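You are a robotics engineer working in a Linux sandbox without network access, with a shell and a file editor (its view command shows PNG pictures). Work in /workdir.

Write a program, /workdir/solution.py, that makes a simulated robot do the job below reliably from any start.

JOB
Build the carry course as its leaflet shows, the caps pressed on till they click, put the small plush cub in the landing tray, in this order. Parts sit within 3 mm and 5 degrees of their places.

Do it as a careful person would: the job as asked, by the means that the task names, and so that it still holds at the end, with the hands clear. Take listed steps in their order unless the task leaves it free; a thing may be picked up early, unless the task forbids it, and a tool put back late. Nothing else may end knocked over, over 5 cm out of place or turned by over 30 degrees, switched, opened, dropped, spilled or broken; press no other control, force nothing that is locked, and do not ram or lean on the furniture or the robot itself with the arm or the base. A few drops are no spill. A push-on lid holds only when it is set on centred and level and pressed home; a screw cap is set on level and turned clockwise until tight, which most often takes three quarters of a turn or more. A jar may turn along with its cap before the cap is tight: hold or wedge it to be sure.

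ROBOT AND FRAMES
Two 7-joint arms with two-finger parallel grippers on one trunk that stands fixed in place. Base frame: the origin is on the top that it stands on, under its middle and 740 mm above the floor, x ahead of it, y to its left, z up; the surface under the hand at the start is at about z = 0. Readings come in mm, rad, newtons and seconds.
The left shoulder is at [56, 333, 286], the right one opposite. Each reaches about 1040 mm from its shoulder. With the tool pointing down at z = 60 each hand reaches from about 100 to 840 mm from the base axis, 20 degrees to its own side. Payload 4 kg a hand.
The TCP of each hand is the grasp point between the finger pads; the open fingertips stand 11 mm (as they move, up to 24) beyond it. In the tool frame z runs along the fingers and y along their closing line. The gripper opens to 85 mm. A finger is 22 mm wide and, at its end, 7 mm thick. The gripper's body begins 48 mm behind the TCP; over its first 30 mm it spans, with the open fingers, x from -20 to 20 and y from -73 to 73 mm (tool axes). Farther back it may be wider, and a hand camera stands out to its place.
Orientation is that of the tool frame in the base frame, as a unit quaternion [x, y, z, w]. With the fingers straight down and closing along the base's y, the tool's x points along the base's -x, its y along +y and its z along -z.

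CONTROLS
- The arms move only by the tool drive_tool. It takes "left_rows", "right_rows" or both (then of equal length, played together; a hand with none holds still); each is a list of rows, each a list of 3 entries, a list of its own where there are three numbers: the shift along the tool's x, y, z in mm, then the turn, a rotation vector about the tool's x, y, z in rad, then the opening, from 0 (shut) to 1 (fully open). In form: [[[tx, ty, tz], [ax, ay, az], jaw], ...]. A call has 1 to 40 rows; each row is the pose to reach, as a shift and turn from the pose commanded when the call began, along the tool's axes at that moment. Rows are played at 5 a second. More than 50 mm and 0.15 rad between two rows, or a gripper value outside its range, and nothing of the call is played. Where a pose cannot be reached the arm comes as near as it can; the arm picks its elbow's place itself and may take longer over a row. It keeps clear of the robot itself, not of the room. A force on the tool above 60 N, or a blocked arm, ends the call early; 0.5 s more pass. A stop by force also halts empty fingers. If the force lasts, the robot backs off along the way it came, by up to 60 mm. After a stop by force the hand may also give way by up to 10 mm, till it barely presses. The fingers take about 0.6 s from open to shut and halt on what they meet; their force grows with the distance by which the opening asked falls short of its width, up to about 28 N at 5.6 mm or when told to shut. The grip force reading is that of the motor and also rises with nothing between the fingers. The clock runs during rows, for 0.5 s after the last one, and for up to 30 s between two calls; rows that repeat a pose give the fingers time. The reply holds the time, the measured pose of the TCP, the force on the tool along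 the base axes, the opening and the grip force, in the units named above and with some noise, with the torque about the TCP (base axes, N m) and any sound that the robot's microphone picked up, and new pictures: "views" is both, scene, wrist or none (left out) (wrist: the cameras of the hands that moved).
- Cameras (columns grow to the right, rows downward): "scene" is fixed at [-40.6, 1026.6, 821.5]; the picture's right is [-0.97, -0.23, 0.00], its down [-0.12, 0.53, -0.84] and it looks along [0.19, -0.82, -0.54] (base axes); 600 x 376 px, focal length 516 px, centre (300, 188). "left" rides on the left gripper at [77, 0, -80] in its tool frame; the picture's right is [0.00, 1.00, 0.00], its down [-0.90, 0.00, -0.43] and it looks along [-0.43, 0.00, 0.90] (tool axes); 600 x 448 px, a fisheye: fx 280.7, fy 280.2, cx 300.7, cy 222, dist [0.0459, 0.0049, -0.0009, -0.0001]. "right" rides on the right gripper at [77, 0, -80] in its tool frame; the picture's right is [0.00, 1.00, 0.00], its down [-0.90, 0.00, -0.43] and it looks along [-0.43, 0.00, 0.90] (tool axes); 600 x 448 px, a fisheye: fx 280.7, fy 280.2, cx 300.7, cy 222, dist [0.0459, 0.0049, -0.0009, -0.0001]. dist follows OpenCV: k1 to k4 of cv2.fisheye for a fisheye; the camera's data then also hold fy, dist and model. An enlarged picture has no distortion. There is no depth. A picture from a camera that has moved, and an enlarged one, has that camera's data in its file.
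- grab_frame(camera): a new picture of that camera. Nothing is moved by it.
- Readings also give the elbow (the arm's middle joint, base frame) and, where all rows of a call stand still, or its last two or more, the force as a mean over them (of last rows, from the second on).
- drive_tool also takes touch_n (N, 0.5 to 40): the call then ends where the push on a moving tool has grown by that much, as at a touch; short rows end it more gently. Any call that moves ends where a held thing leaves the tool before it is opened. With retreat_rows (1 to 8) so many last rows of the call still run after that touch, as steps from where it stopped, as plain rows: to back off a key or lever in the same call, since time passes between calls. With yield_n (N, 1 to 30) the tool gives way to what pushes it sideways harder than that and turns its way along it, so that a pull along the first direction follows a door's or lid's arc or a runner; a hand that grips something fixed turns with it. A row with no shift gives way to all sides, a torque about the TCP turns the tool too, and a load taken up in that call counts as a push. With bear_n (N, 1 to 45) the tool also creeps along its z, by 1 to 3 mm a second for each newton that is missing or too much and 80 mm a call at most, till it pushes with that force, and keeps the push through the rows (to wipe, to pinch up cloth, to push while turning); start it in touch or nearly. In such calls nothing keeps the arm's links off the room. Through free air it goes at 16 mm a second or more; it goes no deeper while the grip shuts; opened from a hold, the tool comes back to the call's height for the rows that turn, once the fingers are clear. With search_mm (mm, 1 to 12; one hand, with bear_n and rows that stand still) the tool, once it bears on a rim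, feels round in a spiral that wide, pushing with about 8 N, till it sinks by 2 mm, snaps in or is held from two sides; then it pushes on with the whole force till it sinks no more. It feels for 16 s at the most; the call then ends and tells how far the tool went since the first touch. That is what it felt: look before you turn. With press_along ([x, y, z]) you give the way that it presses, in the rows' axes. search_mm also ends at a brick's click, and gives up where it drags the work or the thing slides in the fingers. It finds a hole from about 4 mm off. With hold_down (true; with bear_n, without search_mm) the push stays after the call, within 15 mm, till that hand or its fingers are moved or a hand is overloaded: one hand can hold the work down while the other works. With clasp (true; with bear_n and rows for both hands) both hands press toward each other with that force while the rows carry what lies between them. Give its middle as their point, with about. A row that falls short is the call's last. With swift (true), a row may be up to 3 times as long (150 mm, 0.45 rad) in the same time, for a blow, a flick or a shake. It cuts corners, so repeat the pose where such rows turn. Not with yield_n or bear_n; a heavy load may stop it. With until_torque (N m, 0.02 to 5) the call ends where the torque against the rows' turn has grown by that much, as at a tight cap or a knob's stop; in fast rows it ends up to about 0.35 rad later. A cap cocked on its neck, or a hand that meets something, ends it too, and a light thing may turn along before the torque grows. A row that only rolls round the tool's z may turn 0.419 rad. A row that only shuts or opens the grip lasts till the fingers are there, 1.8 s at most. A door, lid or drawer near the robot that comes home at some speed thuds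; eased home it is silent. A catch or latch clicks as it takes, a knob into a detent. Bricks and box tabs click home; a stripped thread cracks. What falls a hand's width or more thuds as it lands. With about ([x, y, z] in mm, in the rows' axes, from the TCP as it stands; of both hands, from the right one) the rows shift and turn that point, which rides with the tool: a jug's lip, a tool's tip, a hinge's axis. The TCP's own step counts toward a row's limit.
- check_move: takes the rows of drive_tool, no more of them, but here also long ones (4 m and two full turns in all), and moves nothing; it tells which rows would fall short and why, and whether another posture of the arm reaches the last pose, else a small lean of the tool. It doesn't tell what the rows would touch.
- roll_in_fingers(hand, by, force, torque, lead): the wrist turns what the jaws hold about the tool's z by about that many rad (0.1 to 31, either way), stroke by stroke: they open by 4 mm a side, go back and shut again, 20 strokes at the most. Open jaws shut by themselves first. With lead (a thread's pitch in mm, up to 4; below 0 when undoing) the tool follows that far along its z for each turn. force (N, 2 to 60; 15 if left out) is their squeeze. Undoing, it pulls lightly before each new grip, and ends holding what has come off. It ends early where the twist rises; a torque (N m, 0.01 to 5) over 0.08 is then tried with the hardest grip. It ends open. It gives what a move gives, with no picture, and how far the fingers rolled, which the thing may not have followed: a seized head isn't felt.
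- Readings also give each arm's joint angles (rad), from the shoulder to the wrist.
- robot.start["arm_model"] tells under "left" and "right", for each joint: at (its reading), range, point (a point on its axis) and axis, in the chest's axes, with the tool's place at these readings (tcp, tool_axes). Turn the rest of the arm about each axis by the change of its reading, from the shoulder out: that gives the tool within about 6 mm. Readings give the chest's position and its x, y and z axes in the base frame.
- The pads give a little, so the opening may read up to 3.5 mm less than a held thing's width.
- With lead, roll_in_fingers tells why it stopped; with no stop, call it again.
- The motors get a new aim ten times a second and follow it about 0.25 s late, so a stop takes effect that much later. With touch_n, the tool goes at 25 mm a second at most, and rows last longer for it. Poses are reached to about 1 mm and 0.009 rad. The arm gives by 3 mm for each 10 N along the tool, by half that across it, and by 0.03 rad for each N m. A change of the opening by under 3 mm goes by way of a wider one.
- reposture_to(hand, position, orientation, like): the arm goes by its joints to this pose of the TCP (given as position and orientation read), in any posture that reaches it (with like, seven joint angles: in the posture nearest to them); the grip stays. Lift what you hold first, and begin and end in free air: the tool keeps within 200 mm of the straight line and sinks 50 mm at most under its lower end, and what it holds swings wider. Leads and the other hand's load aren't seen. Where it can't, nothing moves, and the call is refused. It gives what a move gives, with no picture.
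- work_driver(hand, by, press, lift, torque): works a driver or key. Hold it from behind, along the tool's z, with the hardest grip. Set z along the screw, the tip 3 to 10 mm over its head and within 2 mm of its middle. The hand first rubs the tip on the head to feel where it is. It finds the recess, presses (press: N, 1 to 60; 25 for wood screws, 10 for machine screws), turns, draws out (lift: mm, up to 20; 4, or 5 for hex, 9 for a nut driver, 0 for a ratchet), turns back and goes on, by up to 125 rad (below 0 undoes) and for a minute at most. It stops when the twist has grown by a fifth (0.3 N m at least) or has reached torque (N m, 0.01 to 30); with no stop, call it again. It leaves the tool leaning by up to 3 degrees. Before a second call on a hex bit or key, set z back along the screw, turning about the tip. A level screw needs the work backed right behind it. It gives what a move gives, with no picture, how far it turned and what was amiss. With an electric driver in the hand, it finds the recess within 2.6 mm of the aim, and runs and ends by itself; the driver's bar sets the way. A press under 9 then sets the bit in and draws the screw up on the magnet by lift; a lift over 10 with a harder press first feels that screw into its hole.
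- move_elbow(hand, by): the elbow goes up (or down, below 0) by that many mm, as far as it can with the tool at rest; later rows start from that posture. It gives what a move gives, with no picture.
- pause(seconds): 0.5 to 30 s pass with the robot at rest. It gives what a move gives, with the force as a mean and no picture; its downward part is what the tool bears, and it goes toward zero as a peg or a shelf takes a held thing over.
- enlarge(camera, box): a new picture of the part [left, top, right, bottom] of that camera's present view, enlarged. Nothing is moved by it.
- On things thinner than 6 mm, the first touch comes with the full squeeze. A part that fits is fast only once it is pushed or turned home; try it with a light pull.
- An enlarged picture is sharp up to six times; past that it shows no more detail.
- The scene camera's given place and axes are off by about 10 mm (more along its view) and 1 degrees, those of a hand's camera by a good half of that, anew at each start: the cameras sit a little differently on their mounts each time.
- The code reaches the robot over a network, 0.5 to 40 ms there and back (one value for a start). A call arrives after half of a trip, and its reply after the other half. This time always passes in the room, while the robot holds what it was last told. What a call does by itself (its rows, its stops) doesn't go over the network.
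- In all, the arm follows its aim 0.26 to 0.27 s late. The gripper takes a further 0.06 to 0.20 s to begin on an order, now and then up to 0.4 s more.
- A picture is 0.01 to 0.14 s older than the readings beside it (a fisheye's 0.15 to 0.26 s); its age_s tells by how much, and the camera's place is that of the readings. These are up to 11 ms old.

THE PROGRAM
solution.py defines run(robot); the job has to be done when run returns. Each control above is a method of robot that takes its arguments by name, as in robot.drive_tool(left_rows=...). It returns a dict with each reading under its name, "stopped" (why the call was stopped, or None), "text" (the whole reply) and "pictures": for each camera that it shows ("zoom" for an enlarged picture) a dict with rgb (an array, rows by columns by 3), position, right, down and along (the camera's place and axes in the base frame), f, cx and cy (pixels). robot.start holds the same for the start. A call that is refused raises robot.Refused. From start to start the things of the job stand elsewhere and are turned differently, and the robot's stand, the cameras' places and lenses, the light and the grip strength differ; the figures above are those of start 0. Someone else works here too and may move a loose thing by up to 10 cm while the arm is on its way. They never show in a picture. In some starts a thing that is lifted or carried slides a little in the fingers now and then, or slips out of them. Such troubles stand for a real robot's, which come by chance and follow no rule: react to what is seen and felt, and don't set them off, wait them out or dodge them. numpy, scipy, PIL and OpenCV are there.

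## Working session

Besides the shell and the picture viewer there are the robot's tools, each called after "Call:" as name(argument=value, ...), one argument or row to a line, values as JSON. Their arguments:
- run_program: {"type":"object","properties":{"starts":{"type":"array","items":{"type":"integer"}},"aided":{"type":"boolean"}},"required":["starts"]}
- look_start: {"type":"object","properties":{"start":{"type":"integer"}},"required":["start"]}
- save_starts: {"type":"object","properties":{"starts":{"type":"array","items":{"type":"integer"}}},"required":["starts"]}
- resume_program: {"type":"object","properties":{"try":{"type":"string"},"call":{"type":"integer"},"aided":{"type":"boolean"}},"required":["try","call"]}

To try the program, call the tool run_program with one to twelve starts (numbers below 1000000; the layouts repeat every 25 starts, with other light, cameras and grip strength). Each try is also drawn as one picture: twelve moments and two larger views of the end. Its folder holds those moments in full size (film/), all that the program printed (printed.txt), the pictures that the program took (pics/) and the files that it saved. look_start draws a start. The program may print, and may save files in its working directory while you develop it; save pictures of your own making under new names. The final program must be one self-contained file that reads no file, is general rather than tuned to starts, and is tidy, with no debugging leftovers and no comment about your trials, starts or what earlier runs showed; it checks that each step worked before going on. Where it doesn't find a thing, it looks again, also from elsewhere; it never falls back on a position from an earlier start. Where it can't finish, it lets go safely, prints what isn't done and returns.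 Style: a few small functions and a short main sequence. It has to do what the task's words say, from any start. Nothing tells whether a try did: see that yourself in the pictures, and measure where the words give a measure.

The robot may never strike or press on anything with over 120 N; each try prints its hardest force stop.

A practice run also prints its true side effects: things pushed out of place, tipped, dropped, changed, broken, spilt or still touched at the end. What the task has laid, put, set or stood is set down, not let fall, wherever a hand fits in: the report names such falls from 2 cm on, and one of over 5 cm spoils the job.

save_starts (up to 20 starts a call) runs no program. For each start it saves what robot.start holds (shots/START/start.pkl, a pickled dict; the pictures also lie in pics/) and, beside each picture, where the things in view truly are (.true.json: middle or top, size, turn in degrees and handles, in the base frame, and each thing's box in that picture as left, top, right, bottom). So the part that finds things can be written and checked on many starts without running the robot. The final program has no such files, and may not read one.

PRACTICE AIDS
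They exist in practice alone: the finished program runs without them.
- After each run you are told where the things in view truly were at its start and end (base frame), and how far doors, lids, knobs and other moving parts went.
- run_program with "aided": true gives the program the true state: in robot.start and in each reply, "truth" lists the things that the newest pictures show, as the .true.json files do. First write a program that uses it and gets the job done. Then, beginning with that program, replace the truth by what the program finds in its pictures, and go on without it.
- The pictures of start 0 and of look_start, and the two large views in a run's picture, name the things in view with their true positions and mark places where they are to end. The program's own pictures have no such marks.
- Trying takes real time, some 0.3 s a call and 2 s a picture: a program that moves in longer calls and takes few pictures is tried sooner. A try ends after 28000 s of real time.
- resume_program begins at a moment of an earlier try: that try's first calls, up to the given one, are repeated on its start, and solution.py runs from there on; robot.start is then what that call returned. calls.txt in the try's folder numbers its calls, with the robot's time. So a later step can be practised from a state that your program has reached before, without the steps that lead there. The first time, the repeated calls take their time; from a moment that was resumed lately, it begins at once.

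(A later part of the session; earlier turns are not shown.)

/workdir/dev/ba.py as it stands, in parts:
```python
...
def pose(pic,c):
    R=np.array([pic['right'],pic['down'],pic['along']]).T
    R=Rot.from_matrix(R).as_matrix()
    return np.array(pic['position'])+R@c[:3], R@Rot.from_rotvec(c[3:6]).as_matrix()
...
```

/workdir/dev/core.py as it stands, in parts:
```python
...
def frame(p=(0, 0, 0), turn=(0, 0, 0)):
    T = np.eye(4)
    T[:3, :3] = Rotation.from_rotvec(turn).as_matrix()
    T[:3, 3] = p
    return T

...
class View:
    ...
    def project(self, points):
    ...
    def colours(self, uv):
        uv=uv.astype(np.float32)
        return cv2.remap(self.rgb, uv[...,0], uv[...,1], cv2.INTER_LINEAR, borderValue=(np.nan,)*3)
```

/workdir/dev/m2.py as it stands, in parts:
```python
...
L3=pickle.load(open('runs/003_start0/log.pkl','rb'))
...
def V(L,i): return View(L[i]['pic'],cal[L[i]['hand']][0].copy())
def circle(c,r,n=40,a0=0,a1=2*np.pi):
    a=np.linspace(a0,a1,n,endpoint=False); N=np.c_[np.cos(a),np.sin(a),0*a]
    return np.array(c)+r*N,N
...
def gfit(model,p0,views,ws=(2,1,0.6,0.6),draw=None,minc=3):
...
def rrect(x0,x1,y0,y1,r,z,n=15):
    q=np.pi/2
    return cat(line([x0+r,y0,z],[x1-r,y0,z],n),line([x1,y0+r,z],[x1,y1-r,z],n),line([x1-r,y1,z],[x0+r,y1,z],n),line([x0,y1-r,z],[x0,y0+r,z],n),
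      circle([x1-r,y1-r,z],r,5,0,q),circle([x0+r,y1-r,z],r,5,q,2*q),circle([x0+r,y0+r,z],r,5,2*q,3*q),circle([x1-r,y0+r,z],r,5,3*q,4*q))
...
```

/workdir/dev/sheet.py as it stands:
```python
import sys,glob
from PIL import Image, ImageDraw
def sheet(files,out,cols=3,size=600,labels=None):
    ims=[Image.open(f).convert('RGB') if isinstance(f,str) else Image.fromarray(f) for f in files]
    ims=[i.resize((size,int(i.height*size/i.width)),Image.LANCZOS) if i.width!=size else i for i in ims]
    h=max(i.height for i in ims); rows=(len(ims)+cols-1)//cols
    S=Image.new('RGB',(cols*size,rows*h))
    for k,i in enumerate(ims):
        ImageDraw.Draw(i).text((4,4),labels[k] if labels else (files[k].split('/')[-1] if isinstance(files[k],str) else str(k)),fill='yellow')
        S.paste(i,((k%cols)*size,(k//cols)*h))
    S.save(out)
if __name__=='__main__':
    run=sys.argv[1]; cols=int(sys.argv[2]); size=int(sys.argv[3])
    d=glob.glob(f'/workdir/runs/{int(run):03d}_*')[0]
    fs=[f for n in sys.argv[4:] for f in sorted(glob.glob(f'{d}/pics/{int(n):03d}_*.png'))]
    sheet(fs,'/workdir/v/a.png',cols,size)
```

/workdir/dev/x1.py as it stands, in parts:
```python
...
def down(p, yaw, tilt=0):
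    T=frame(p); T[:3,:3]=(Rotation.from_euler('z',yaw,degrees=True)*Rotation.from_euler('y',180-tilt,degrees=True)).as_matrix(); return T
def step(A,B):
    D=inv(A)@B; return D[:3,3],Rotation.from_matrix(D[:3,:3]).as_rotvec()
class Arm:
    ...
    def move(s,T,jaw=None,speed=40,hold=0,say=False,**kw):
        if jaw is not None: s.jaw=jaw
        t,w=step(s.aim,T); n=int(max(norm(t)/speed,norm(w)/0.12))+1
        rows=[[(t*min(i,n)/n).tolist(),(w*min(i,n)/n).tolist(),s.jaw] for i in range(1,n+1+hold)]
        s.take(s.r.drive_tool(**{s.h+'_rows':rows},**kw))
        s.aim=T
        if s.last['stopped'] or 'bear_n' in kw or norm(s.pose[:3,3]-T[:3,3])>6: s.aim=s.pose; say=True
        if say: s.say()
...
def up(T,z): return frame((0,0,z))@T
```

Call:
run_program(
  starts=[0],
  aided=true,
)

```text
start 0: the program ran to its end; ended at 268 s after 181 calls; force stops 0; side effects: none; picture: runs/005_start0/film.png
truly, at the start (base frame, mm): hurdle post middle [400.0, 322.0, 69.0], turned -90.0 degrees; hurdle post middle [400.0, 258.0, 69.0], turned -90.0 degrees; striped crossbar middle [83.0, 141.0, 6.0], turned -121.0 degrees; landing tray middle [283.0, -396.0, 17.0], turned -175.0 degrees; post cap middle [297.0, 323.0, 11.0], turned -62.0 degrees; post cap middle [449.0, 68.0, 11.0], turned 142.0 degrees; small plush cub middle [320.0, 122.0, 36.0]; landing tray top [283.0, -396.0, 4.0], turned -175.0 degrees; course leaflet middle [601.0, -17.0, 133.0], turned -91.0 degrees; black lab book middle [630.0, 340.0, 7.0], turned -87.0 degrees
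truly, at the end (base frame, mm): hurdle post middle [262.0, 0.0, 81.0], turned -101.0 degrees; hurdle post middle [378.0, 0.0, 81.0], turned -87.0 degrees; striped crossbar middle [320.0, 0.0, 127.0], turned -89.0 degrees; landing tray middle [320.0, -125.0, 33.0], turned 90.0 degrees; post cap middle [262.0, 0.0, 144.0], turned -67.0 degrees; post cap middle [378.0, 0.0, 144.0], turned 143.0 degrees; small plush cub middle [318.0, -122.0, 40.0]; landing tray top [320.0, -125.0, 20.0], turned -90.0 degrees; course leaflet middle [601.0, -17.0, 133.0], turned -91.0 degrees; white lab book middle [630.0, -450.0, 7.0], turned -94.0 degrees
t_top_z': [121.0, 133.0]}, {'name': 'landing tray', 'centre': [321.0, -126.0, 52.0], 'size': [150.0, 157.0, 34.0], 'yaw': 90.0, 'tilt': 10, 'foot_top_z': [22.0, 82.0]}, {'name': 'post cap', 'centre': [262.0, 0.0, 144.0], 'size': [21.0, 21.0, 22.0], 'yaw': -67.0, 'tilt': 0, 'foot_top_z': [133.0, 155.0]}, {'name': 'post cap', 'centre': [378.0, 0.0, 144.0], 'size': [21.0, 21.0, 22.0], 'yaw': 143.0, 'tilt': 0, 'foot_top_z': [133.0, 155.0]}, {'name': 'small plush cub', 'centre': [319.0, -128.0, 57.0], 'corners': [[346.0, -166.0, 56.0], [335.0, -73.0, 66.0], [302.0, -71.0, 71.0], [293.0, -166.0, 58.0]], 'top_z': 83.0}, {'name': 'landing tray', 'top': [321.0, -124.0, 39.0], 'size': [138.0, 96.0], 'yaw': 90.0}, {'name': 'course leaflet', 'centre': [601.0, -17.0, 133.0], 'size': [420.0, 193.0, 265.0], 'yaw': -91.0, 'tilt': 0, 'foot_top_z': [0.0, 265.0]}, {'name': 'white lab book', 'centre': [630.0, -450.0, 7.0], 'size': [210.0, 290.0, 14.0], 'yaw': -94.0, 'tilt': 0, 'foot_top_z': [0.0, 14.0]}]}
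 left 265.7 [318.4, -131.0, 63.8] F [0.5, -0.1, -0.1] T [0.0, -0.03, 0.0] gap 68.0 0.0 None {'truth': [{'name': 'hurdle post', 'centre': [262.0, 0.0, 81.0], 'size': [16.0, 16.0, 130.0], 'yaw': -101.0, 'tilt': 0, 'foot_top_z': [16.0, 146.0]}, {'name': 'hurdle post', 'centre': [378.0, 0.0, 81.0], 'size': [16.0, 16.0, 130.0], 'yaw': -87.0, 'tilt': 0, 'foot_top_z': [16.0, 146.0]}, {'name': 'striped crossbar', 'centre': [320.0, 0.0, 127.0], 'size': [22.0, 150.0, 12.0], 'yaw': -89.0, 'tilt': 0, 'foot_top_z': [121.0, 133.0]}, {'name': 'landing tray', 'centre': [320.0, -125.0, 33.0], 'size': [150.0, 157.0, 34.0], 'yaw': 90.0, 'tilt': 0, 'foot_top_z': [16.0, 50.0]}, {'name': 'post cap', 'centre': [262.0, 0.0, 144.0], 'size': [21.0, 21.0, 22.0], 'yaw': -67.0, 'tilt': 0, 'foot_top_z': [133.0, 155.0]}, {'name': 'post cap', 'centre': [378.0, 0.0, 144.0], 'size': [21.0, 21.0, 22.0], 'yaw': 143.0, 'tilt': 0, 'foot_top_z': [133.0, 155.0]}, {'name': 'small plush cub', 'centre': [317.0, -122.0, 40.0], 'corners': [[339.0, -168.0, 44.0], [338.0, -66.0, 45.0], [305.0, -63.0, 39.0], [290.0, -165.0, 43.0]], 'top_z': 66.0}, {'name': 'landing tray', 'top': [320.0, -125.0, 20.0], 'size': [138.0, 96.0], 'yaw': -90.0}, {'name': 'course leaflet', 'centre': [601.0, -17.0, 133.0], 'size': [420.0, 193.0, 265.0], 'yaw': -91.0, 'tilt': 0, 'foot_top_z': [0.0, 265.0]}, {'name': 'white lab book', 'centre': [630.0, -450.0, 7.0], 'size': [210.0, 290.0, 14.0], 'yaw': -94.0, 'tilt': 0, 'foot_top_z': [0.0, 14.0]}]}
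```

```bash
cd /workdir; python3 - <<'E'
import re
for l in open('runs/005_start0/printed.txt'):
    t=l.split("'truth'")[0].rstrip()
    extra=''
    if "'truth'" in l:
        d=eval(l[l.index('{'):]); tr=d.pop('truth'); t=l[:l.index('{')]+str(d or '')
        tt=float(l.split()[1])
        if tt>205: extra=[(x['centre'],x.get('tilt')) for x in tr if x['name'] in('landing tray',) and 'centre' in x]
    print(t[:330],extra)
E
```

```text
   exact 2.1/0.002 1.0/0.002 0.7/0.002 0.7/0.006 [-0.4  1.1 -0.1] [ 0.    -0.     0.002] 
   exact 2.1/0.002 1.0/0.002 1.1/0.002 0.5/0.008 [ 0.6 -0.2  0.4] [ 0.    -0.     0.002] 
 left 18.7 [400.6, 258.3, 100.3] F [0.1, -0.8, -0.5] T [0.01, 0.01, 0.01] gap 16.3 27.7 None  
 left 19.9 [400.4, 257.8, 139.6] F [0.2, 0.2, -0.6] T [-0.02, 0.0, 0.01] gap 16.3 28.1 None  
   exact 3.3/0.002 1.3/0.002 0.8/0.002 1.0/0.006 [-0.6 -0.5 -0.6] [ 0.    -0.     0.002] 
 left 32.9 [378.1, -0.1, 112.3] F [0.1, 0.9, 0.2] T [0.04, 0.02, 0.01] gap 16.3 28.1 stopped in row 1 (left hand): the force on the tool changed by as much as was asked; the commanded pose now lies on the row's line, as far along as the tool got  
 left 33.9 [378.1, -0.1, 112.2] F [-0.8, -0.4, 0.1] T [0.02, 0.02, -0.02] gap 42.9 0.1 None  
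   exact 1.1/0.002 1.3/0.002 0.7/0.008 0.8/0.002 [0.4 0.4 0.3] [ 0.    -0.     0.002] 
   exact 1.1/0.002 1.1/0.002 1.5/0.008 0.4/0.002 [0.3 0.1 0.3] [ 0.    -0.     0.002] 
 left 50.8 [400.2, 321.8, 100.3] F [-0.6, 0.6, 0.7] T [0.02, 0.06, 0.0] gap 16.2 27.7 None  
 left 52.0 [399.4, 322.1, 140.5] F [0.0, 0.6, -1.2] T [-0.02, 0.02, 0.0] gap 16.2 27.2 None  
   exact 3.4/0.002 1.4/0.002 1.0/0.008 0.9/0.003 [ 0.7 -1.1  0.4] [ 0.    -0.     0.002] 
 left 63.9 [261.8, -0.1, 112.6] F [-0.9, 0.5, 1.0] T [0.02, -0.02, 0.0] gap 16.2 27.8 stopped in row 1 (left hand): the force on the tool changed by as much as was asked; the commanded pose now lies on the row's line, as far along as the tool got  
 left 65.1 [261.8, 0.0, 111.5] F [0.0, 0.1, -0.1] T [0.01, -0.01, 0.04] gap 42.7 0.0 None  
every row is in reach 
   exact 1.3/0.004 1.0/0.004 1.0/0.005 1.1/0.005 [-0.9  0.5 -0.5] [ 0.005  0.005 -0.004] 
   exact 3.0/0.004 0.8/0.003 0.4/0.003 0.4/0.005 [-0.1  0.9 -1.3] [-0.002  0.007  0.001] 
 right 90.9 [82.3, 141.1, 24.3] F [1.2, 0.2, -0.1] T [-0.01, -0.02, -0.04] gap 22.1 27.5 None  
 right 92.2 [83.5, 139.3, 75.3] F [0.4, -0.7, -0.1] T [0.0, -0.02, -0.02] gap 22.1 28.4 None  
   exact 4.7/0.009 1.0/0.006 1.2/0.006 1.0/0.007 [ 0.6 -0.2  0.3] [ 0.004 -0.002  0.004] 
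 right 104.1 [322.1, -0.6, 145.6] F [0.5, -0.4, 0.5] T [-0.02, -0.05, -0.01] gap 22.1 27.8 stopped in row 1 (right hand): the force on the tool changed by as much as was asked; the commanded pose now lies on the row's line, as far along as the tool got  
 right 105.1 [322.2, -0.5, 146.7] F [-0.1, 0.5, -0.7] T [0.02, 0.0, 0.04] gap 42.7 0.1 None  
   exact 2.3/0.005 0.6/0.005 1.2/0.01 1.2/0.009 [-0.2 -0.6  0.2] [-0.     0.004  0.002] 
   exact 2.6/0.003 1.0/0.004 0.4/0.005 1.2/0.004 [-0.7  0.5 -0.7] [-0.002 -0.003 -0.004] 
 left 125.3 [296.2, 322.5, 28.3] F [0.2, -0.5, -0.3] T [0.03, -0.03, 0.0] gap 21.0 28.1 None  
 left 126.6 [298.3, 325.1, 80.4] F [-0.1, -0.4, -0.6] T [-0.03, -0.02, 0.01] gap 21.0 27.6 None  
   exact 2.5/0.004 1.0/0.006 1.1/0.005 0.4/0.005 [-0.2 -0.1  0.4] [-0.006 -0.    -0.   ] 
 left 138.4 [261.1, -0.3, 161.4] F [-0.1, 1.4, 0.1] T [0.07, 0.02, 0.01] gap 21.0 27.7 stopped in row 1 (left hand): the force on the tool changed by as much as was asked; the commanded pose now lies on the row's line, as far along as the tool got {'heard': 'snap'} 
 left 155.5 [262.9, -0.3, 159.8] F [-0.8, 1.3, 9.6] T [0.15, 0.05, -0.02] gap 21.0 27.9 None {'the left tool went since the first touch': [1.7, 0.6, -1.7]} 
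 left 157.0 [262.8, -0.5, 159.8] F [0.3, -0.4, 0.0] T [-0.01, 0.01, 0.0] gap 42.2 0.0 None  
   exact 4.4/0.012 1.9/0.003 0.7/0.003 1.2/0.003 [ 0.2 -0.1 -0.9] [ 0.008 -0.002  0.002] 
   exact 5.3/0.015 2.1/0.005 1.4/0.005 0.4/0.003 [ 0.8 -0.1 -0.3] [-0.     0.002 -0.002] 
 left 175.2 [449.8, 68.1, 28.6] F [-0.6, 1.0, 0.2] T [0.0, -0.02, -0.04] gap 20.8 27.5 None  
 left 176.5 [448.6, 71.5, 75.8] F [1.5, 0.3, 0.0] T [-0.02, -0.01, 0.01] gap 20.8 27.5 None  
 left 177.9 [448.7, 74.6, 223.5] F [0.3, -1.0, -0.3] T [0.03, 0.0, -0.01] gap 20.8 27.9 None  
   exact 5.8/0.006 1.3/0.004 0.5/0.004 0.6/0.009 [ 0.2 -0.4  0.1] [ 0.002 -0.    -0.004] 
 left 186.8 [377.0, -0.6, 162.2] F [-0.2, -0.5, 0.1] T [0.01, 0.01, 0.03] gap 20.8 27.9 stopped in row 1 (left hand): the force on the tool changed by as much as was asked; the commanded pose now lies on the row's line, as far along as the tool got {'heard': 'snap'} 
 left 204.0 [379.8, 0.4, 160.3] F [0.5, 0.7, 8.3] T [0.12, 0.06, 0.01] gap 20.8 27.8 None {'the left tool went since the first touch': [2.6, 0.5, -1.7]} 
 left 205.4 [379.6, 0.5, 160.3] F [0.2, -0.4, -0.4] T [-0.01, 0.03, -0.01] gap 42.7 0.1 None  [([283.0, -396.0, 17.0], 0)]
 left 209.5 [337.4, 449.0, 294.2] F [0.0, -0.1, 0.1] T [0.01, 0.0, -0.02] gap 42.7 0.1 None  [([283.0, -396.0, 17.0], 0)]
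   exact 4.0/0.003 0.6/0.003 0.6/0.003 1.3/0.003 [ 1.1 -0.6 -1.3] [-0.007  0.001 -0.001] 
 right 220.2 [357.0, -390.7, 34.7] F [0.0, 1.0, 0.8] T [0.0, -0.08, 0.04] gap 2.8 23.4 None  [([284.0, -395.0, 17.0], 0)]
 right 221.9 [358.1, -387.4, 83.9] F [0.2, 1.0, -1.1] T [0.02, -0.08, -0.01] gap 2.8 23.2 None  [([285.0, -392.0, 65.0], 1)]
 right 228.7 [324.9, -195.4, 75.7] F [0.3, 0.5, -1.0] T [-0.06, 0.0, 0.0] gap 2.8 23.5 None  [([327.0, -122.0, 57.0], 1)]
   exact 6.2/0.009 0.8/0.006 0.9/0.006 0.9/0.006 [-0.4  0.3 -0.8] [ 0.004  0.006 -0.004] 
 right 234.7 [320.7, -197.8, 68.5] F [0.4, 0.1, -0.5] T [0.0, -0.06, 0.01] gap 2.8 23.8 stopped in row 1 (right hand): the force on the tool changed by as much as was asked; the commanded pose now lies on the row's line, as far along as the tool got  [([322.0, -124.0, 51.0], 0)]
 right 239.3 [321.0, -202.3, 56.2] F [-0.7, -0.9, 2.7] T [0.14, 0.03, 0.01] gap 3.2 23.1 stopped in row 4 (right hand): it sank and bears again, or is held from two sides; the commanded pose is now the measured one {'the right tool went since the first touch': [0.4, -4.2, -11.3]} [([322.0, -127.0, 51.0], 10)]
 right 240.4 [320.9, -201.9, 55.7] F [-1.2, -0.3, -0.3] T [0.02, 0.02, -0.02] gap 25.9 0.0 None  [([322.0, -125.0, 51.0], 3)]
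 left 252.6 [323.9, 119.0, 45.1] F [-0.5, 0.3, -0.1] T [0.0, -0.01, -0.02] gap 84.8 0.0 None  [([321.0, -119.0, 50.0], 13)]
 left 255.4 [323.9, 119.0, 45.0] F [1.2, 0.8, 1.9] T [-0.02, 0.01, -0.01] gap 8.0 27.1 None  [([321.0, -119.0, 50.0], 13)]
 left 257.0 [322.6, 118.2, 104.7] F [-1.1, -0.4, -0.6] T [-0.03, -0.01, 0.0] gap 8.0 26.5 None  [([321.0, -119.0, 50.0], 13)]
 left 264.6 [318.5, -131.8, 64.7] F [-0.2, -0.3, 2.8] T [-0.01, 0.02, -0.03] gap 8.0 26.8 stopped in row 2 (left hand): the force on the tool changed by as much as was asked; the commanded pose now lies on the row's line, as far along as the tool got  [([321.0, -126.0, 52.0], 10)]
 left 265.7 [318.4, -131.0, 63.8] F [0.5, -0.1, -0.1] T [0.0, -0.03, 0.0] gap 68.0 0.0 None  [([320.0, -125.0, 33.0], 0)]
```

View /workdir/runs/005_start0/film.png

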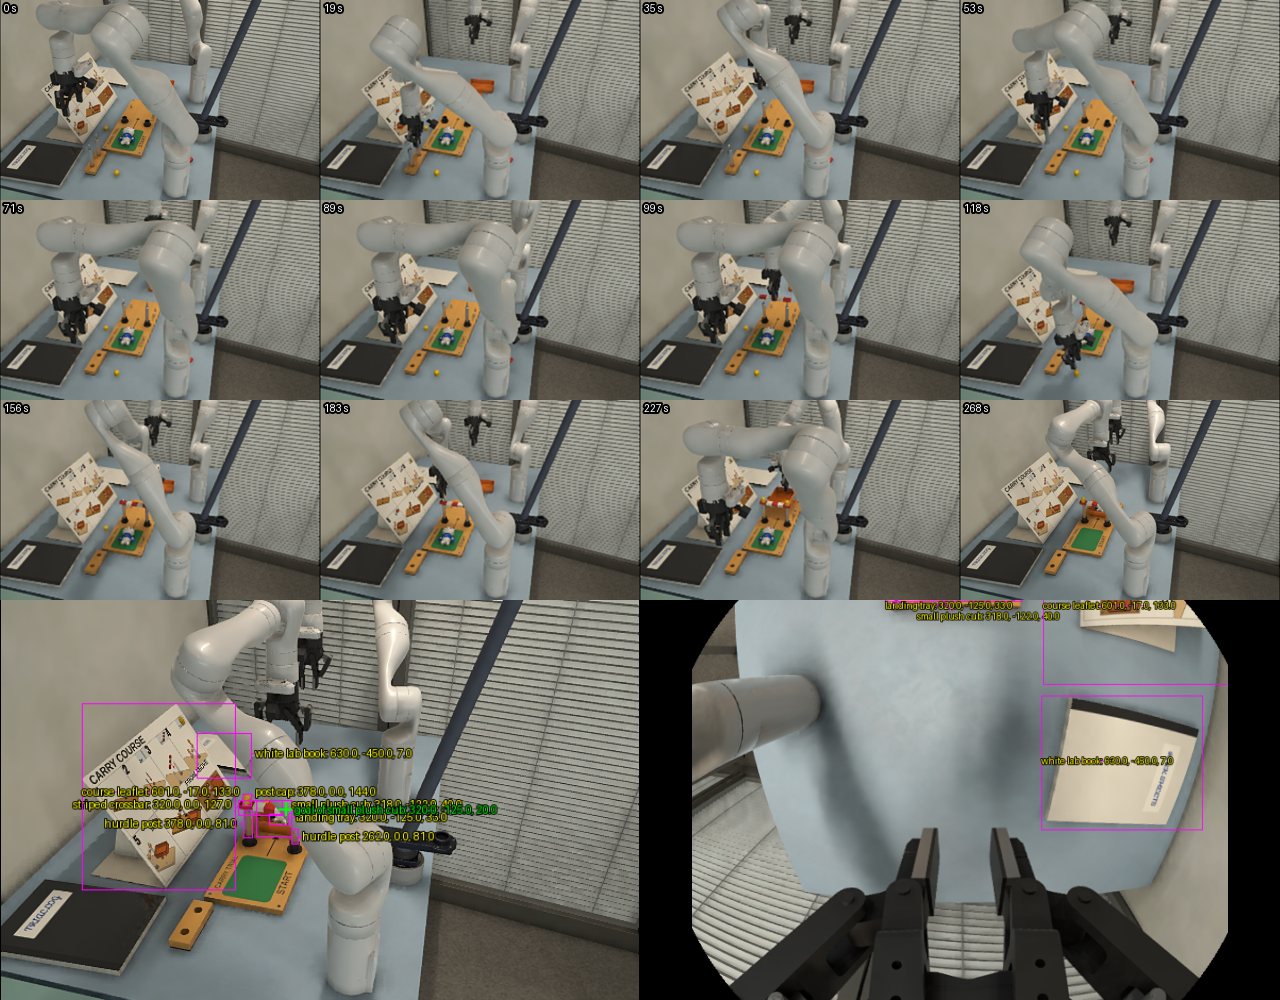

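```bash
cd /workdir; python3 - <<'E'
import sys,pickle; sys.path.insert(0,'dev')
from sheet import sheet
L=pickle.load(open('runs/005_start0/log.pkl','rb'))
print([(i,e['tag']) for i,e in enumerate(L)])
I=[1,2,6,8,11,12,13,14,18,20,21,23]
sheet([L[i]['pic']['rgb'] for i in I],'v/a.png',4,480,[f"{i} {L[i]['tag']}" for i in I])
E
```

```text
[(0, 'post over'), (1, 'post at'), (2, 'post held'), (3, 'post over'), (4, 'post at'), (5, 'post held'), (6, 'posts'), (7, 'bar over'), (8, 'bar held'), (9, 'bar held'), (10, 'bar on'), (11, 'bar on'), (12, 'cap over'), (13, 'cap held'), (14, 'cap on'), (15, 'cap over'), (16, 'cap held'), (17, 'cap on'), (18, 'tray held'), (19, 'tray held'), (20, 'tray held'), (21, 'tray on'), (22, 'cub'), (23, 'cub'), (24, 'end')]
```

View /workdir/v/a.png

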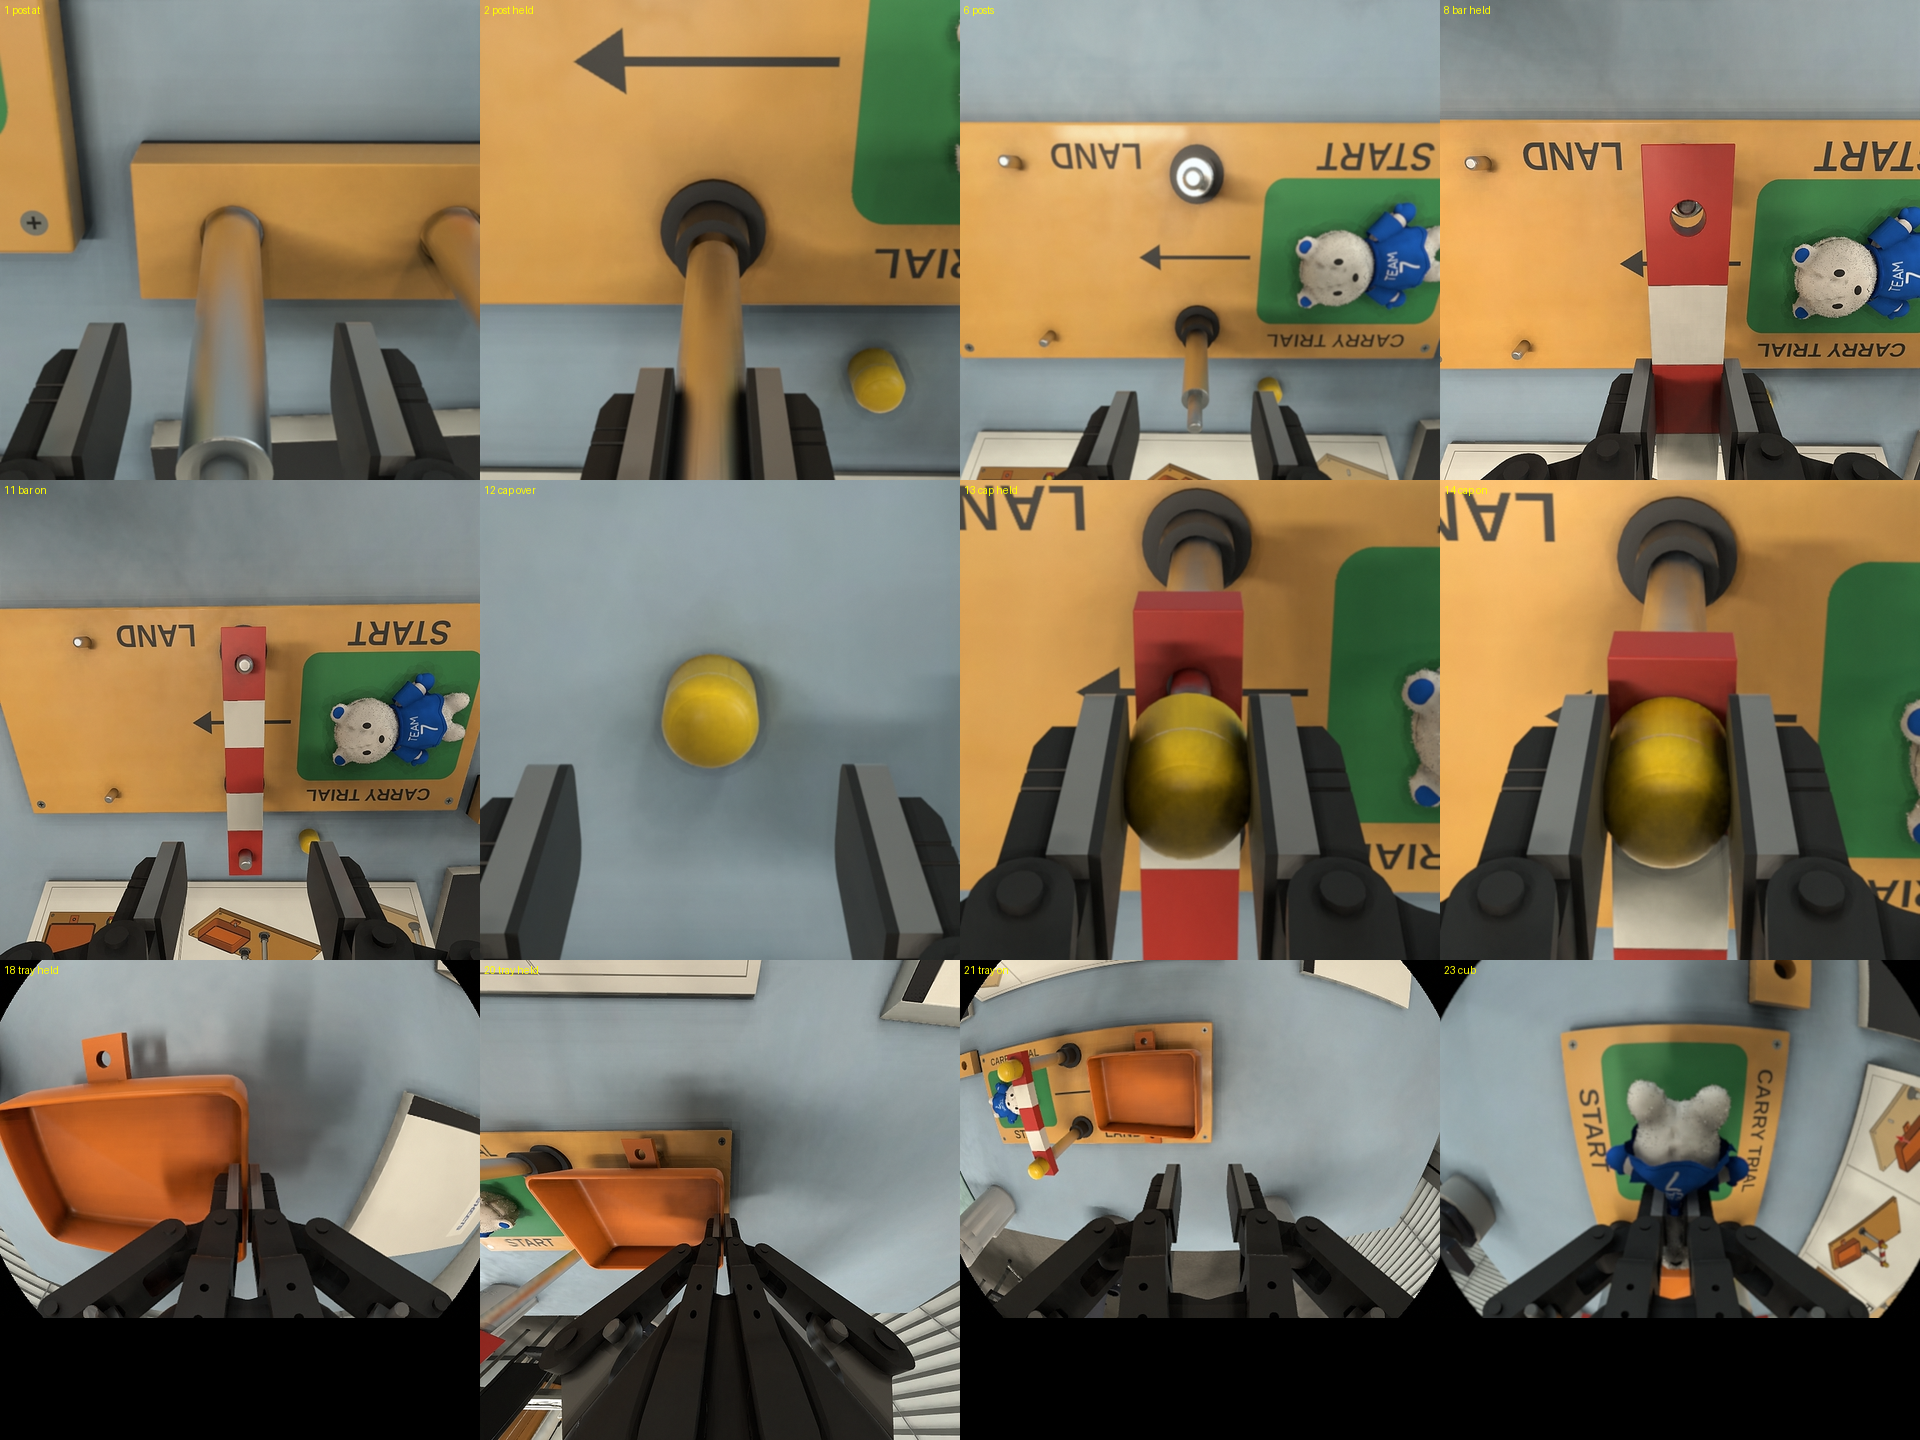

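```bash
cd /workdir; cat > dev/col.py <<'E'
import sys,pickle,json; sys.path.insert(0,'dev')
from core import *
np.set_printoptions(suppress=True,linewidth=200,precision=2)
def truth(s):
    T={}
    for c in ['scene','left','right']:
        for t in json.load(open(f'shots/{s}/pics/000_{c}.true.json'))['things']:
            if 'centre' in t: T[(t['name'],tuple(t['centre']))]=t
    return list(T.values())
if __name__=='__main__':
  S={}
  for s in range(20):
    d=pickle.load(open(f'shots/{s}/start.pkl','rb')); T=truth(s)
    bx=[t for t in T if 'cub' in t['name']][0]['centre'][0]
    for h in ('left','right'):
        v=View(d['pictures'][h],np.zeros(7))
        X,Y=np.meshgrid(np.arange(150,450,5),np.arange(-450,400,5))
        c=v.colours(v.project(np.stack([X,Y,0*X],-1))).reshape(-1,3); c=c[np.isfinite(c[:,0])]
        c=c[(c.max(1)>50)&(c.min(1)>0.6*c.max(1))]; tab=np.median(c,0)
        g=np.array([135,150,160])/tab
        S.setdefault('gain',[]).append(g/g.mean()); S.setdefault('tab',[]).append(tab)
        pts={'wood':[(bx+30,-70,16),(bx-25,10,16),(bx+75,30,16),(bx+80,290,24)],'green':[(bx+45,65,16),(bx-42,70,16)],'blue':[(bx-18,135,50)],'head':[(bx-5,100,58)],'table':[(bx-120,0,0),(bx,-260,0),(bx+110,-100,0),(bx+140,200,0)]}
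        for t in T:
            x,y,z=t['centre']; a=np.radians(t.get('yaw',0)); u=np.array([-np.sin(a),np.cos(a),0])
            if 'cap' in t['name']: pts.setdefault('cap',[]).append((x,y,14))
            if 'tray' in t['name']: pts['tray']=[(x,y,20)]
            if 'bar' in t['name']: pts['red']=[(x,y,12)]; pts['white']=[np.array([x,y,12])+30*u]
            if 'leaflet' in t['name']: pts['leaf']=[np.array([x,y,20])-89*u+k*np.array([np.cos(a),np.sin(a),0]) for k in (-100,100)]
        for k,P in pts.items():
            uv=v.project(np.array(P,float)); ok=(uv[:,1]<270)&(uv[:,1]>5)&(norm(uv-[300,222],axis=1)<290)
            if not ok.any(): continue
            c=v.colours(uv[ok][None])*g.astype(np.float32)
            S.setdefault(k,[]).extend(cv2.cvtColor(c,cv2.COLOR_RGB2HSV)[0]*[1,100,1])
  for k,a in S.items():
    a=np.array(a)
    if k=='red': a[:,0]=(a[:,0]+180)%360-180
    print(k,len(a),*[np.percentile(a[:,i],[0,8,50,92,100]).round(2 if k=='gain' else 0) for i in range(3)])
E
python3 dev/col.py; cat > dev/m4.py <<'E'
import sys; sys.path.insert(0,'dev')
from m2 import *
np.set_printoptions(suppress=True,linewidth=200)
L5=pickle.load(open('runs/005_start0/log.pkl','rb'))
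Z=[V(L3,4),V(L3,5),V(L5,0),V(L5,1),V(L5,3),V(L5,4)]
for z in (20,24,28): gfit(lambda p,v:rrect(*p[:4],0.5,p[4],30),[380,420,230,350,z],Z,ws=(2,1,.6))
gfit(lambda p,v:circle(p[:3],p[3],a0=2,a1=4.3),[400,258,24,9],Z,ws=(1,1,.6))
for e in L5[::3]:
    v=View(e['pic'],np.zeros(7)); M=inv(e['pose'])@v.given; print(e['hand'],M[:3,3].round(2),Rotation.from_matrix(M[:3,:3]).as_rotvec().round(4))
E
python3 dev/m4.py
```

```text
gain 40 [0.9  0.91 0.95 1.   1.02] [0.97 0.99 1.   1.01 1.03] [0.99 1.01 1.05 1.08 1.1 ]
tab 40 [ 93.  98. 115. 134. 154.] [ 99. 103. 123. 141. 167.] [ 96. 105. 126. 143. 167.]
wood 137 [ 12.  32.  33.  35. 204.] [ 2. 40. 59. 63. 65.] [122. 166. 187. 215. 250.]
green 69 [ 33. 121. 131. 134. 136.] [10. 45. 50. 55. 59.] [ 96. 101. 116. 137. 196.]
blue 33 [127. 140. 217. 217. 218.] [ 9. 47. 85. 88. 89.] [ 84. 100. 154. 170. 193.]
head 32 [ 31.  34.  39.  54. 219.] [ 4.  5.  8. 17. 43.] [ 70. 134. 209. 227. 243.]
table 107 [ 34. 200. 204. 206. 208.] [13. 14. 16. 19. 24.] [101. 129. 151. 177. 184.]
cap 55 [ 37.  45.  46.  53. 102.] [ 4. 14. 76. 82. 85.] [ 80. 144. 196. 231. 264.]
leaf 72 [ 37.  39.  48.  58. 182.] [ 4.  5.  8. 11. 13.] [149. 163. 191. 214. 227.]
tray 18 [22. 23. 24. 25. 25.] [76. 77. 83. 87. 88.] [187. 193. 213. 227. 241.]
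red 22 [-153.  -49.    4.    5.    7.] [12. 35. 65. 73. 75.] [ 88. 131. 192. 213. 243.]
white 21 [ 14.  28.  46. 180. 209.] [ 5.  6. 10. 16. 21.] [ 89. 169. 236. 255. 272.]
[378.92 421.   229.84 350.66  19.78] 455 med 0.105
[378.81 423.   229.93 350.55  20.13] 585 med 0.1
[378.99 422.9  229.97 350.53  20.31] 479 med 0.091
[400.67 257.95  21.53   9.44] 227 med 0.164
left [ 76.9    0.35 -79.6 ] [-0.3488 -0.3496  1.5421]
left [ 76.9    0.55 -79.8 ] [-0.3488 -0.3492  1.5427]
left [ 77.2    0.75 -79.7 ] [-0.3489 -0.3497  1.5429]
right [ 76.46   0.52 -79.45] [-0.35   -0.3506  1.5418]
left [ 77.18   0.44 -79.36] [-0.3484 -0.3495  1.5424]
left [ 77.16   0.89 -79.74] [-0.3489 -0.3513  1.5423]
right [ 77.29   0.82 -79.35] [-0.3481 -0.3477  1.5426]
right [ 77.48  -0.55 -79.61] [-0.3485 -0.3473  1.5432]
left [ 77.    -0.08 -79.6 ] [-0.349  -0.3486  1.5436]
```

```bash
cd /workdir; cat > dev/x3.py <<'E'
def run(robot):
    L,R=Arm(robot,'left'),Arm(robot,'right')
    R.move(down([330,-450,330],0)); 
    L.move(down([400,330,330],0)); L.move(down([220,0,200],0),hold=4)
    def err(a,T): 
        D=a.pose[:3,3]-T[:3,3]; w=Rotation.from_matrix(a.pose[:3,:3]@T[:3,:3].T).as_rotvec(); return f'{D.round(1)}{(w*1000).round()}'
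    T=L.aim
    for i in range(8):
        T=up(T,-3); L.move(T,hold=3); print('down',err(L,T))
    for i in range(8):
        T=frame((0.3,0,0))@T; L.move(T,hold=3); print('x',err(L,T))
    for i in range(3):
        T=up(T,-10); L.move(T,touch_n=3,hold=3); print('touch',err(L,T),L.last['time'])
    for i in range(8):
        T=up(T,-2); L.move(frame(-0.7*(L.pose[:3,3]-up(T,2)[:3,3])*[1,1,0])@up(L.aim,-2),hold=3); print('servo',err(L,T))
    L.move(down([200,100,250],0),jaw=0.25,hold=3)
    r=robot.grab_frame(camera='scene')['pictures']['scene']
    for yaw in (0,90):
        L.move(down([200,100,250],yaw),hold=3)
        uv=View(r,np.zeros(7)).project(np.array([200,100,330.])); 
        z=robot.enlarge(camera='scene',box=[int(v) for v in (uv[0]-90,max(0,uv[1]-90),uv[0]+90,uv[1]+90)])
    L.move(down([300,330,300],0))
    def chk(a,Ts,tag): print(tag,robot.check_move(**{a.h+'_rows':[[*[v.tolist() for v in step(a.aim,T)],0.45] for T in Ts]})['text'])
    c=np.array([-21,306,28.]); 
    for name,azs in (('in',np.linspace(0,-163,7)),('out',np.linspace(0,197,7))):
      for rel,tilt in ((0,-40),(180,40),(0,-50)):
        Ts=[down([60+250*np.cos(np.radians(a)),330+250*np.sin(np.radians(a)),300],a+rel*min(1,i/3),tilt*i/6) for i,a in enumerate(azs)]
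        G=down(c,-163+rel,tilt); Ts+=[G@frame((0,0,-150)),G@frame((0,0,-70)),G]
        chk(L,Ts,f'{name} {rel} {tilt}')
E
cat dev/core.py dev/x1.py dev/x3.py > solution.py
```

```text
(no output)
```

Call:
run_program(
  starts=[9],
)

```text
start 9: the program ran to its end; ended at 59 s after 43 calls; force stops 0; side effects: none; picture: runs/006_start9/film.png
truly, at the start (base frame, mm): hurdle post middle [300.0, 322.0, 69.0], turned -90.0 degrees; hurdle post middle [300.0, 258.0, 69.0], turned -90.0 degrees; striped crossbar middle [343.0, 286.0, 6.0], turned 174.0 degrees; landing tray middle [253.0, -417.0, 17.0], turned -17.0 degrees; post cap middle [390.0, 98.0, 11.0], turned -23.0 degrees; post cap middle [-21.0, 306.0, 11.0], turned -90.0 degrees; small plush cub middle [220.0, 122.0, 36.0]; landing tray top [253.0, -417.0, 4.0], turned -17.0 degrees; course leaflet middle [527.0, -64.0, 133.0], turned -90.0 degrees; black lab book middle [530.0, 340.0, 7.0], turned -87.0 degrees
truly, at the end (base frame, mm): hurdle post middle [300.0, 322.0, 69.0], turned -90.0 degrees; hurdle post middle [300.0, 258.0, 69.0], turned -90.0 degrees; striped crossbar middle [343.0, 286.0, 6.0], turned 174.0 degrees; landing tray middle [253.0, -417.0, 17.0], turned -17.0 degrees; post cap middle [390.0, 98.0, 11.0], turned -23.0 degrees; post cap middle [-21.0, 306.0, 11.0], turned -90.0 degrees; small plush cub middle [220.0, 122.0, 36.0]; landing tray top [253.0, -417.0, 4.0], turned -17.0 degrees; black lab book middle [530.0, 340.0, 7.0], turned -87.0 degrees; white lab book middle [530.0, -450.0, 7.0], turned -94.0 degrees
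down [-0.5 -0.1 -0.5][ 0. -2.  0.]
down [-0.4 -0.2  0.5][ 0. -2.  0.]
down [-0.2 -0.   0.1][ 0. -2.  0.]
down [ 0.  -0.3 -0.1][ 0. -2.  0.]
down [-0.7  0.3 -0.1][ 0. -2.  0.]
down [-0.4  0.1  0.1][ 0. -2.  0.]
down [-0.1 -0.1  0.2][ 0. -2.  0.]
down [-0.1 -0.1  0. ][ 0. -2.  0.]
x [-0.4 -0.1  0. ][ 0. -2.  0.]
x [0.2 0.6 0.2][ 0. -2.  0.]
x [-0.1  0.6  0.2][ 0. -2.  0.]
x [-0.1  0.2  0.1][ 0. -2.  0.]
x [-0.4  0.3  0.2][ 0. -2.  0.]
x [-0.1 -0.4  0.1][ 0. -2.  0.]
x [0.3 0.3 0.3][ 0. -2.  0.]
x [-0.   0.3  0.2][ 0. -2.  0.]
touch [-0.1  0.2  1. ][ 0. -2.  0.] 33.5
touch [-0.1  0.3  0.6][ 0. -2.  0.] 35.0
touch [-0.   0.9  0.9][ 0. -2.  0.] 36.5
servo [-0.2 -0.5  1. ][ 0. -2.  0.]
servo [-0.5 -0.2  0.2][ 0. -2.  0.]
servo [0.3 0.3 0.1][ 0. -2.  0.]
servo [0.5 0.4 0.1][ 0. -2.  0.]
servo [-0.3 -0.2  0.3][ 0. -2.  0.]
servo [-0.4 -0.5  0. ][ 0. -2.  0.]
servo [ 0.4 -0.1  0.5][ 0. -2.  0.]
servo [0.7 0.  0.4][ 0. -2.  0.]
in 0 -40 left hand would fall short: row 4, 5, 6, 7, 8, 9, 10 (row 4: joint 1 at its end (1 is at the shoulder); short by 64.0 mm and 0.262 rad; another posture of the arm reaches the last pose)
in 180 40 left hand would fall short: row 5, 6, 7, 8, 9, 10 (row 5: the arm would meet the robot's body; short by 29.0 mm and 0.122 rad; another posture of the arm reaches the last pose)
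in 0 -50 left hand would fall short: row 4, 5, 6, 7, 8, 9, 10 (row 4: joint 1 at its end (1 is at the shoulder); short by 86.0 mm and 0.367 rad; another posture of the arm reaches the last pose)
out 0 -40 left hand would fall short: row 7 (row 7: joint 6, 7 at its end (1 is at the shoulder); short by 113.0 mm and 4.538 rad; another posture of the arm reaches the last pose)
out 180 40 left hand would fall short: row 3, 4, 5, 6, 7, 8, 9, 10 (row 3: joint 6, 7 at its end (1 is at the shoulder); short by 73.0 mm and 2.356 rad; another posture of the arm reaches the last pose)
out 0 -50 left hand would fall short: row 7 (row 7: joint 6, 7 at its end (1 is at the shoulder); short by 115.0 mm and 4.677 rad; another posture of the arm reaches the last pose)
```

```bash
cd /workdir; head -30 runs/006_start9/printed.txt; python3 - <<'E'
import sys,glob,pickle; sys.path.insert(0,'dev')
from sheet import sheet
sheet(sorted(glob.glob('runs/006_start9/pics/*zoom.png')),'v/a.png',2,600)
E
```

```text
down [-0.5 -0.1 -0.5][ 0. -2.  0.]
down [-0.4 -0.2  0.5][ 0. -2.  0.]
down [-0.2 -0.   0.1][ 0. -2.  0.]
down [ 0.  -0.3 -0.1][ 0. -2.  0.]
down [-0.7  0.3 -0.1][ 0. -2.  0.]
down [-0.4  0.1  0.1][ 0. -2.  0.]
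down [-0.1 -0.1  0.2][ 0. -2.  0.]
down [-0.1 -0.1  0. ][ 0. -2.  0.]
x [-0.4 -0.1  0. ][ 0. -2.  0.]
x [0.2 0.6 0.2][ 0. -2.  0.]
x [-0.1  0.6  0.2][ 0. -2.  0.]
x [-0.1  0.2  0.1][ 0. -2.  0.]
x [-0.4  0.3  0.2][ 0. -2.  0.]
x [-0.1 -0.4  0.1][ 0. -2.  0.]
x [0.3 0.3 0.3][ 0. -2.  0.]
x [-0.   0.3  0.2][ 0. -2.  0.]
touch [-0.1  0.2  1. ][ 0. -2.  0.] 33.5
touch [-0.1  0.3  0.6][ 0. -2.  0.] 35.0
touch [-0.   0.9  0.9][ 0. -2.  0.] 36.5
servo [-0.2 -0.5  1. ][ 0. -2.  0.]
servo [-0.5 -0.2  0.2][ 0. -2.  0.]
servo [0.3 0.3 0.1][ 0. -2.  0.]
servo [0.5 0.4 0.1][ 0. -2.  0.]
servo [-0.3 -0.2  0.3][ 0. -2.  0.]
servo [-0.4 -0.5  0. ][ 0. -2.  0.]
servo [ 0.4 -0.1  0.5][ 0. -2.  0.]
servo [0.7 0.  0.4][ 0. -2.  0.]
in 0 -40 left hand would fall short: row 4, 5, 6, 7, 8, 9, 10 (row 4: joint 1 at its end (1 is at the shoulder); short by 64.0 mm and 0.262 rad; another posture of the arm reaches the last pose)
in 180 40 left hand would fall short: row 5, 6, 7, 8, 9, 10 (row 5: the arm would meet the robot's body; short by 29.0 mm and 0.122 rad; another posture of the arm reaches the last pose)
in 0 -50 left hand would fall short: row 4, 5, 6, 7, 8, 9, 10 (row 4: joint 1 at its end (1 is at the shoulder); short by 86.0 mm and 0.367 rad; another posture of the arm reaches the last pose)
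```

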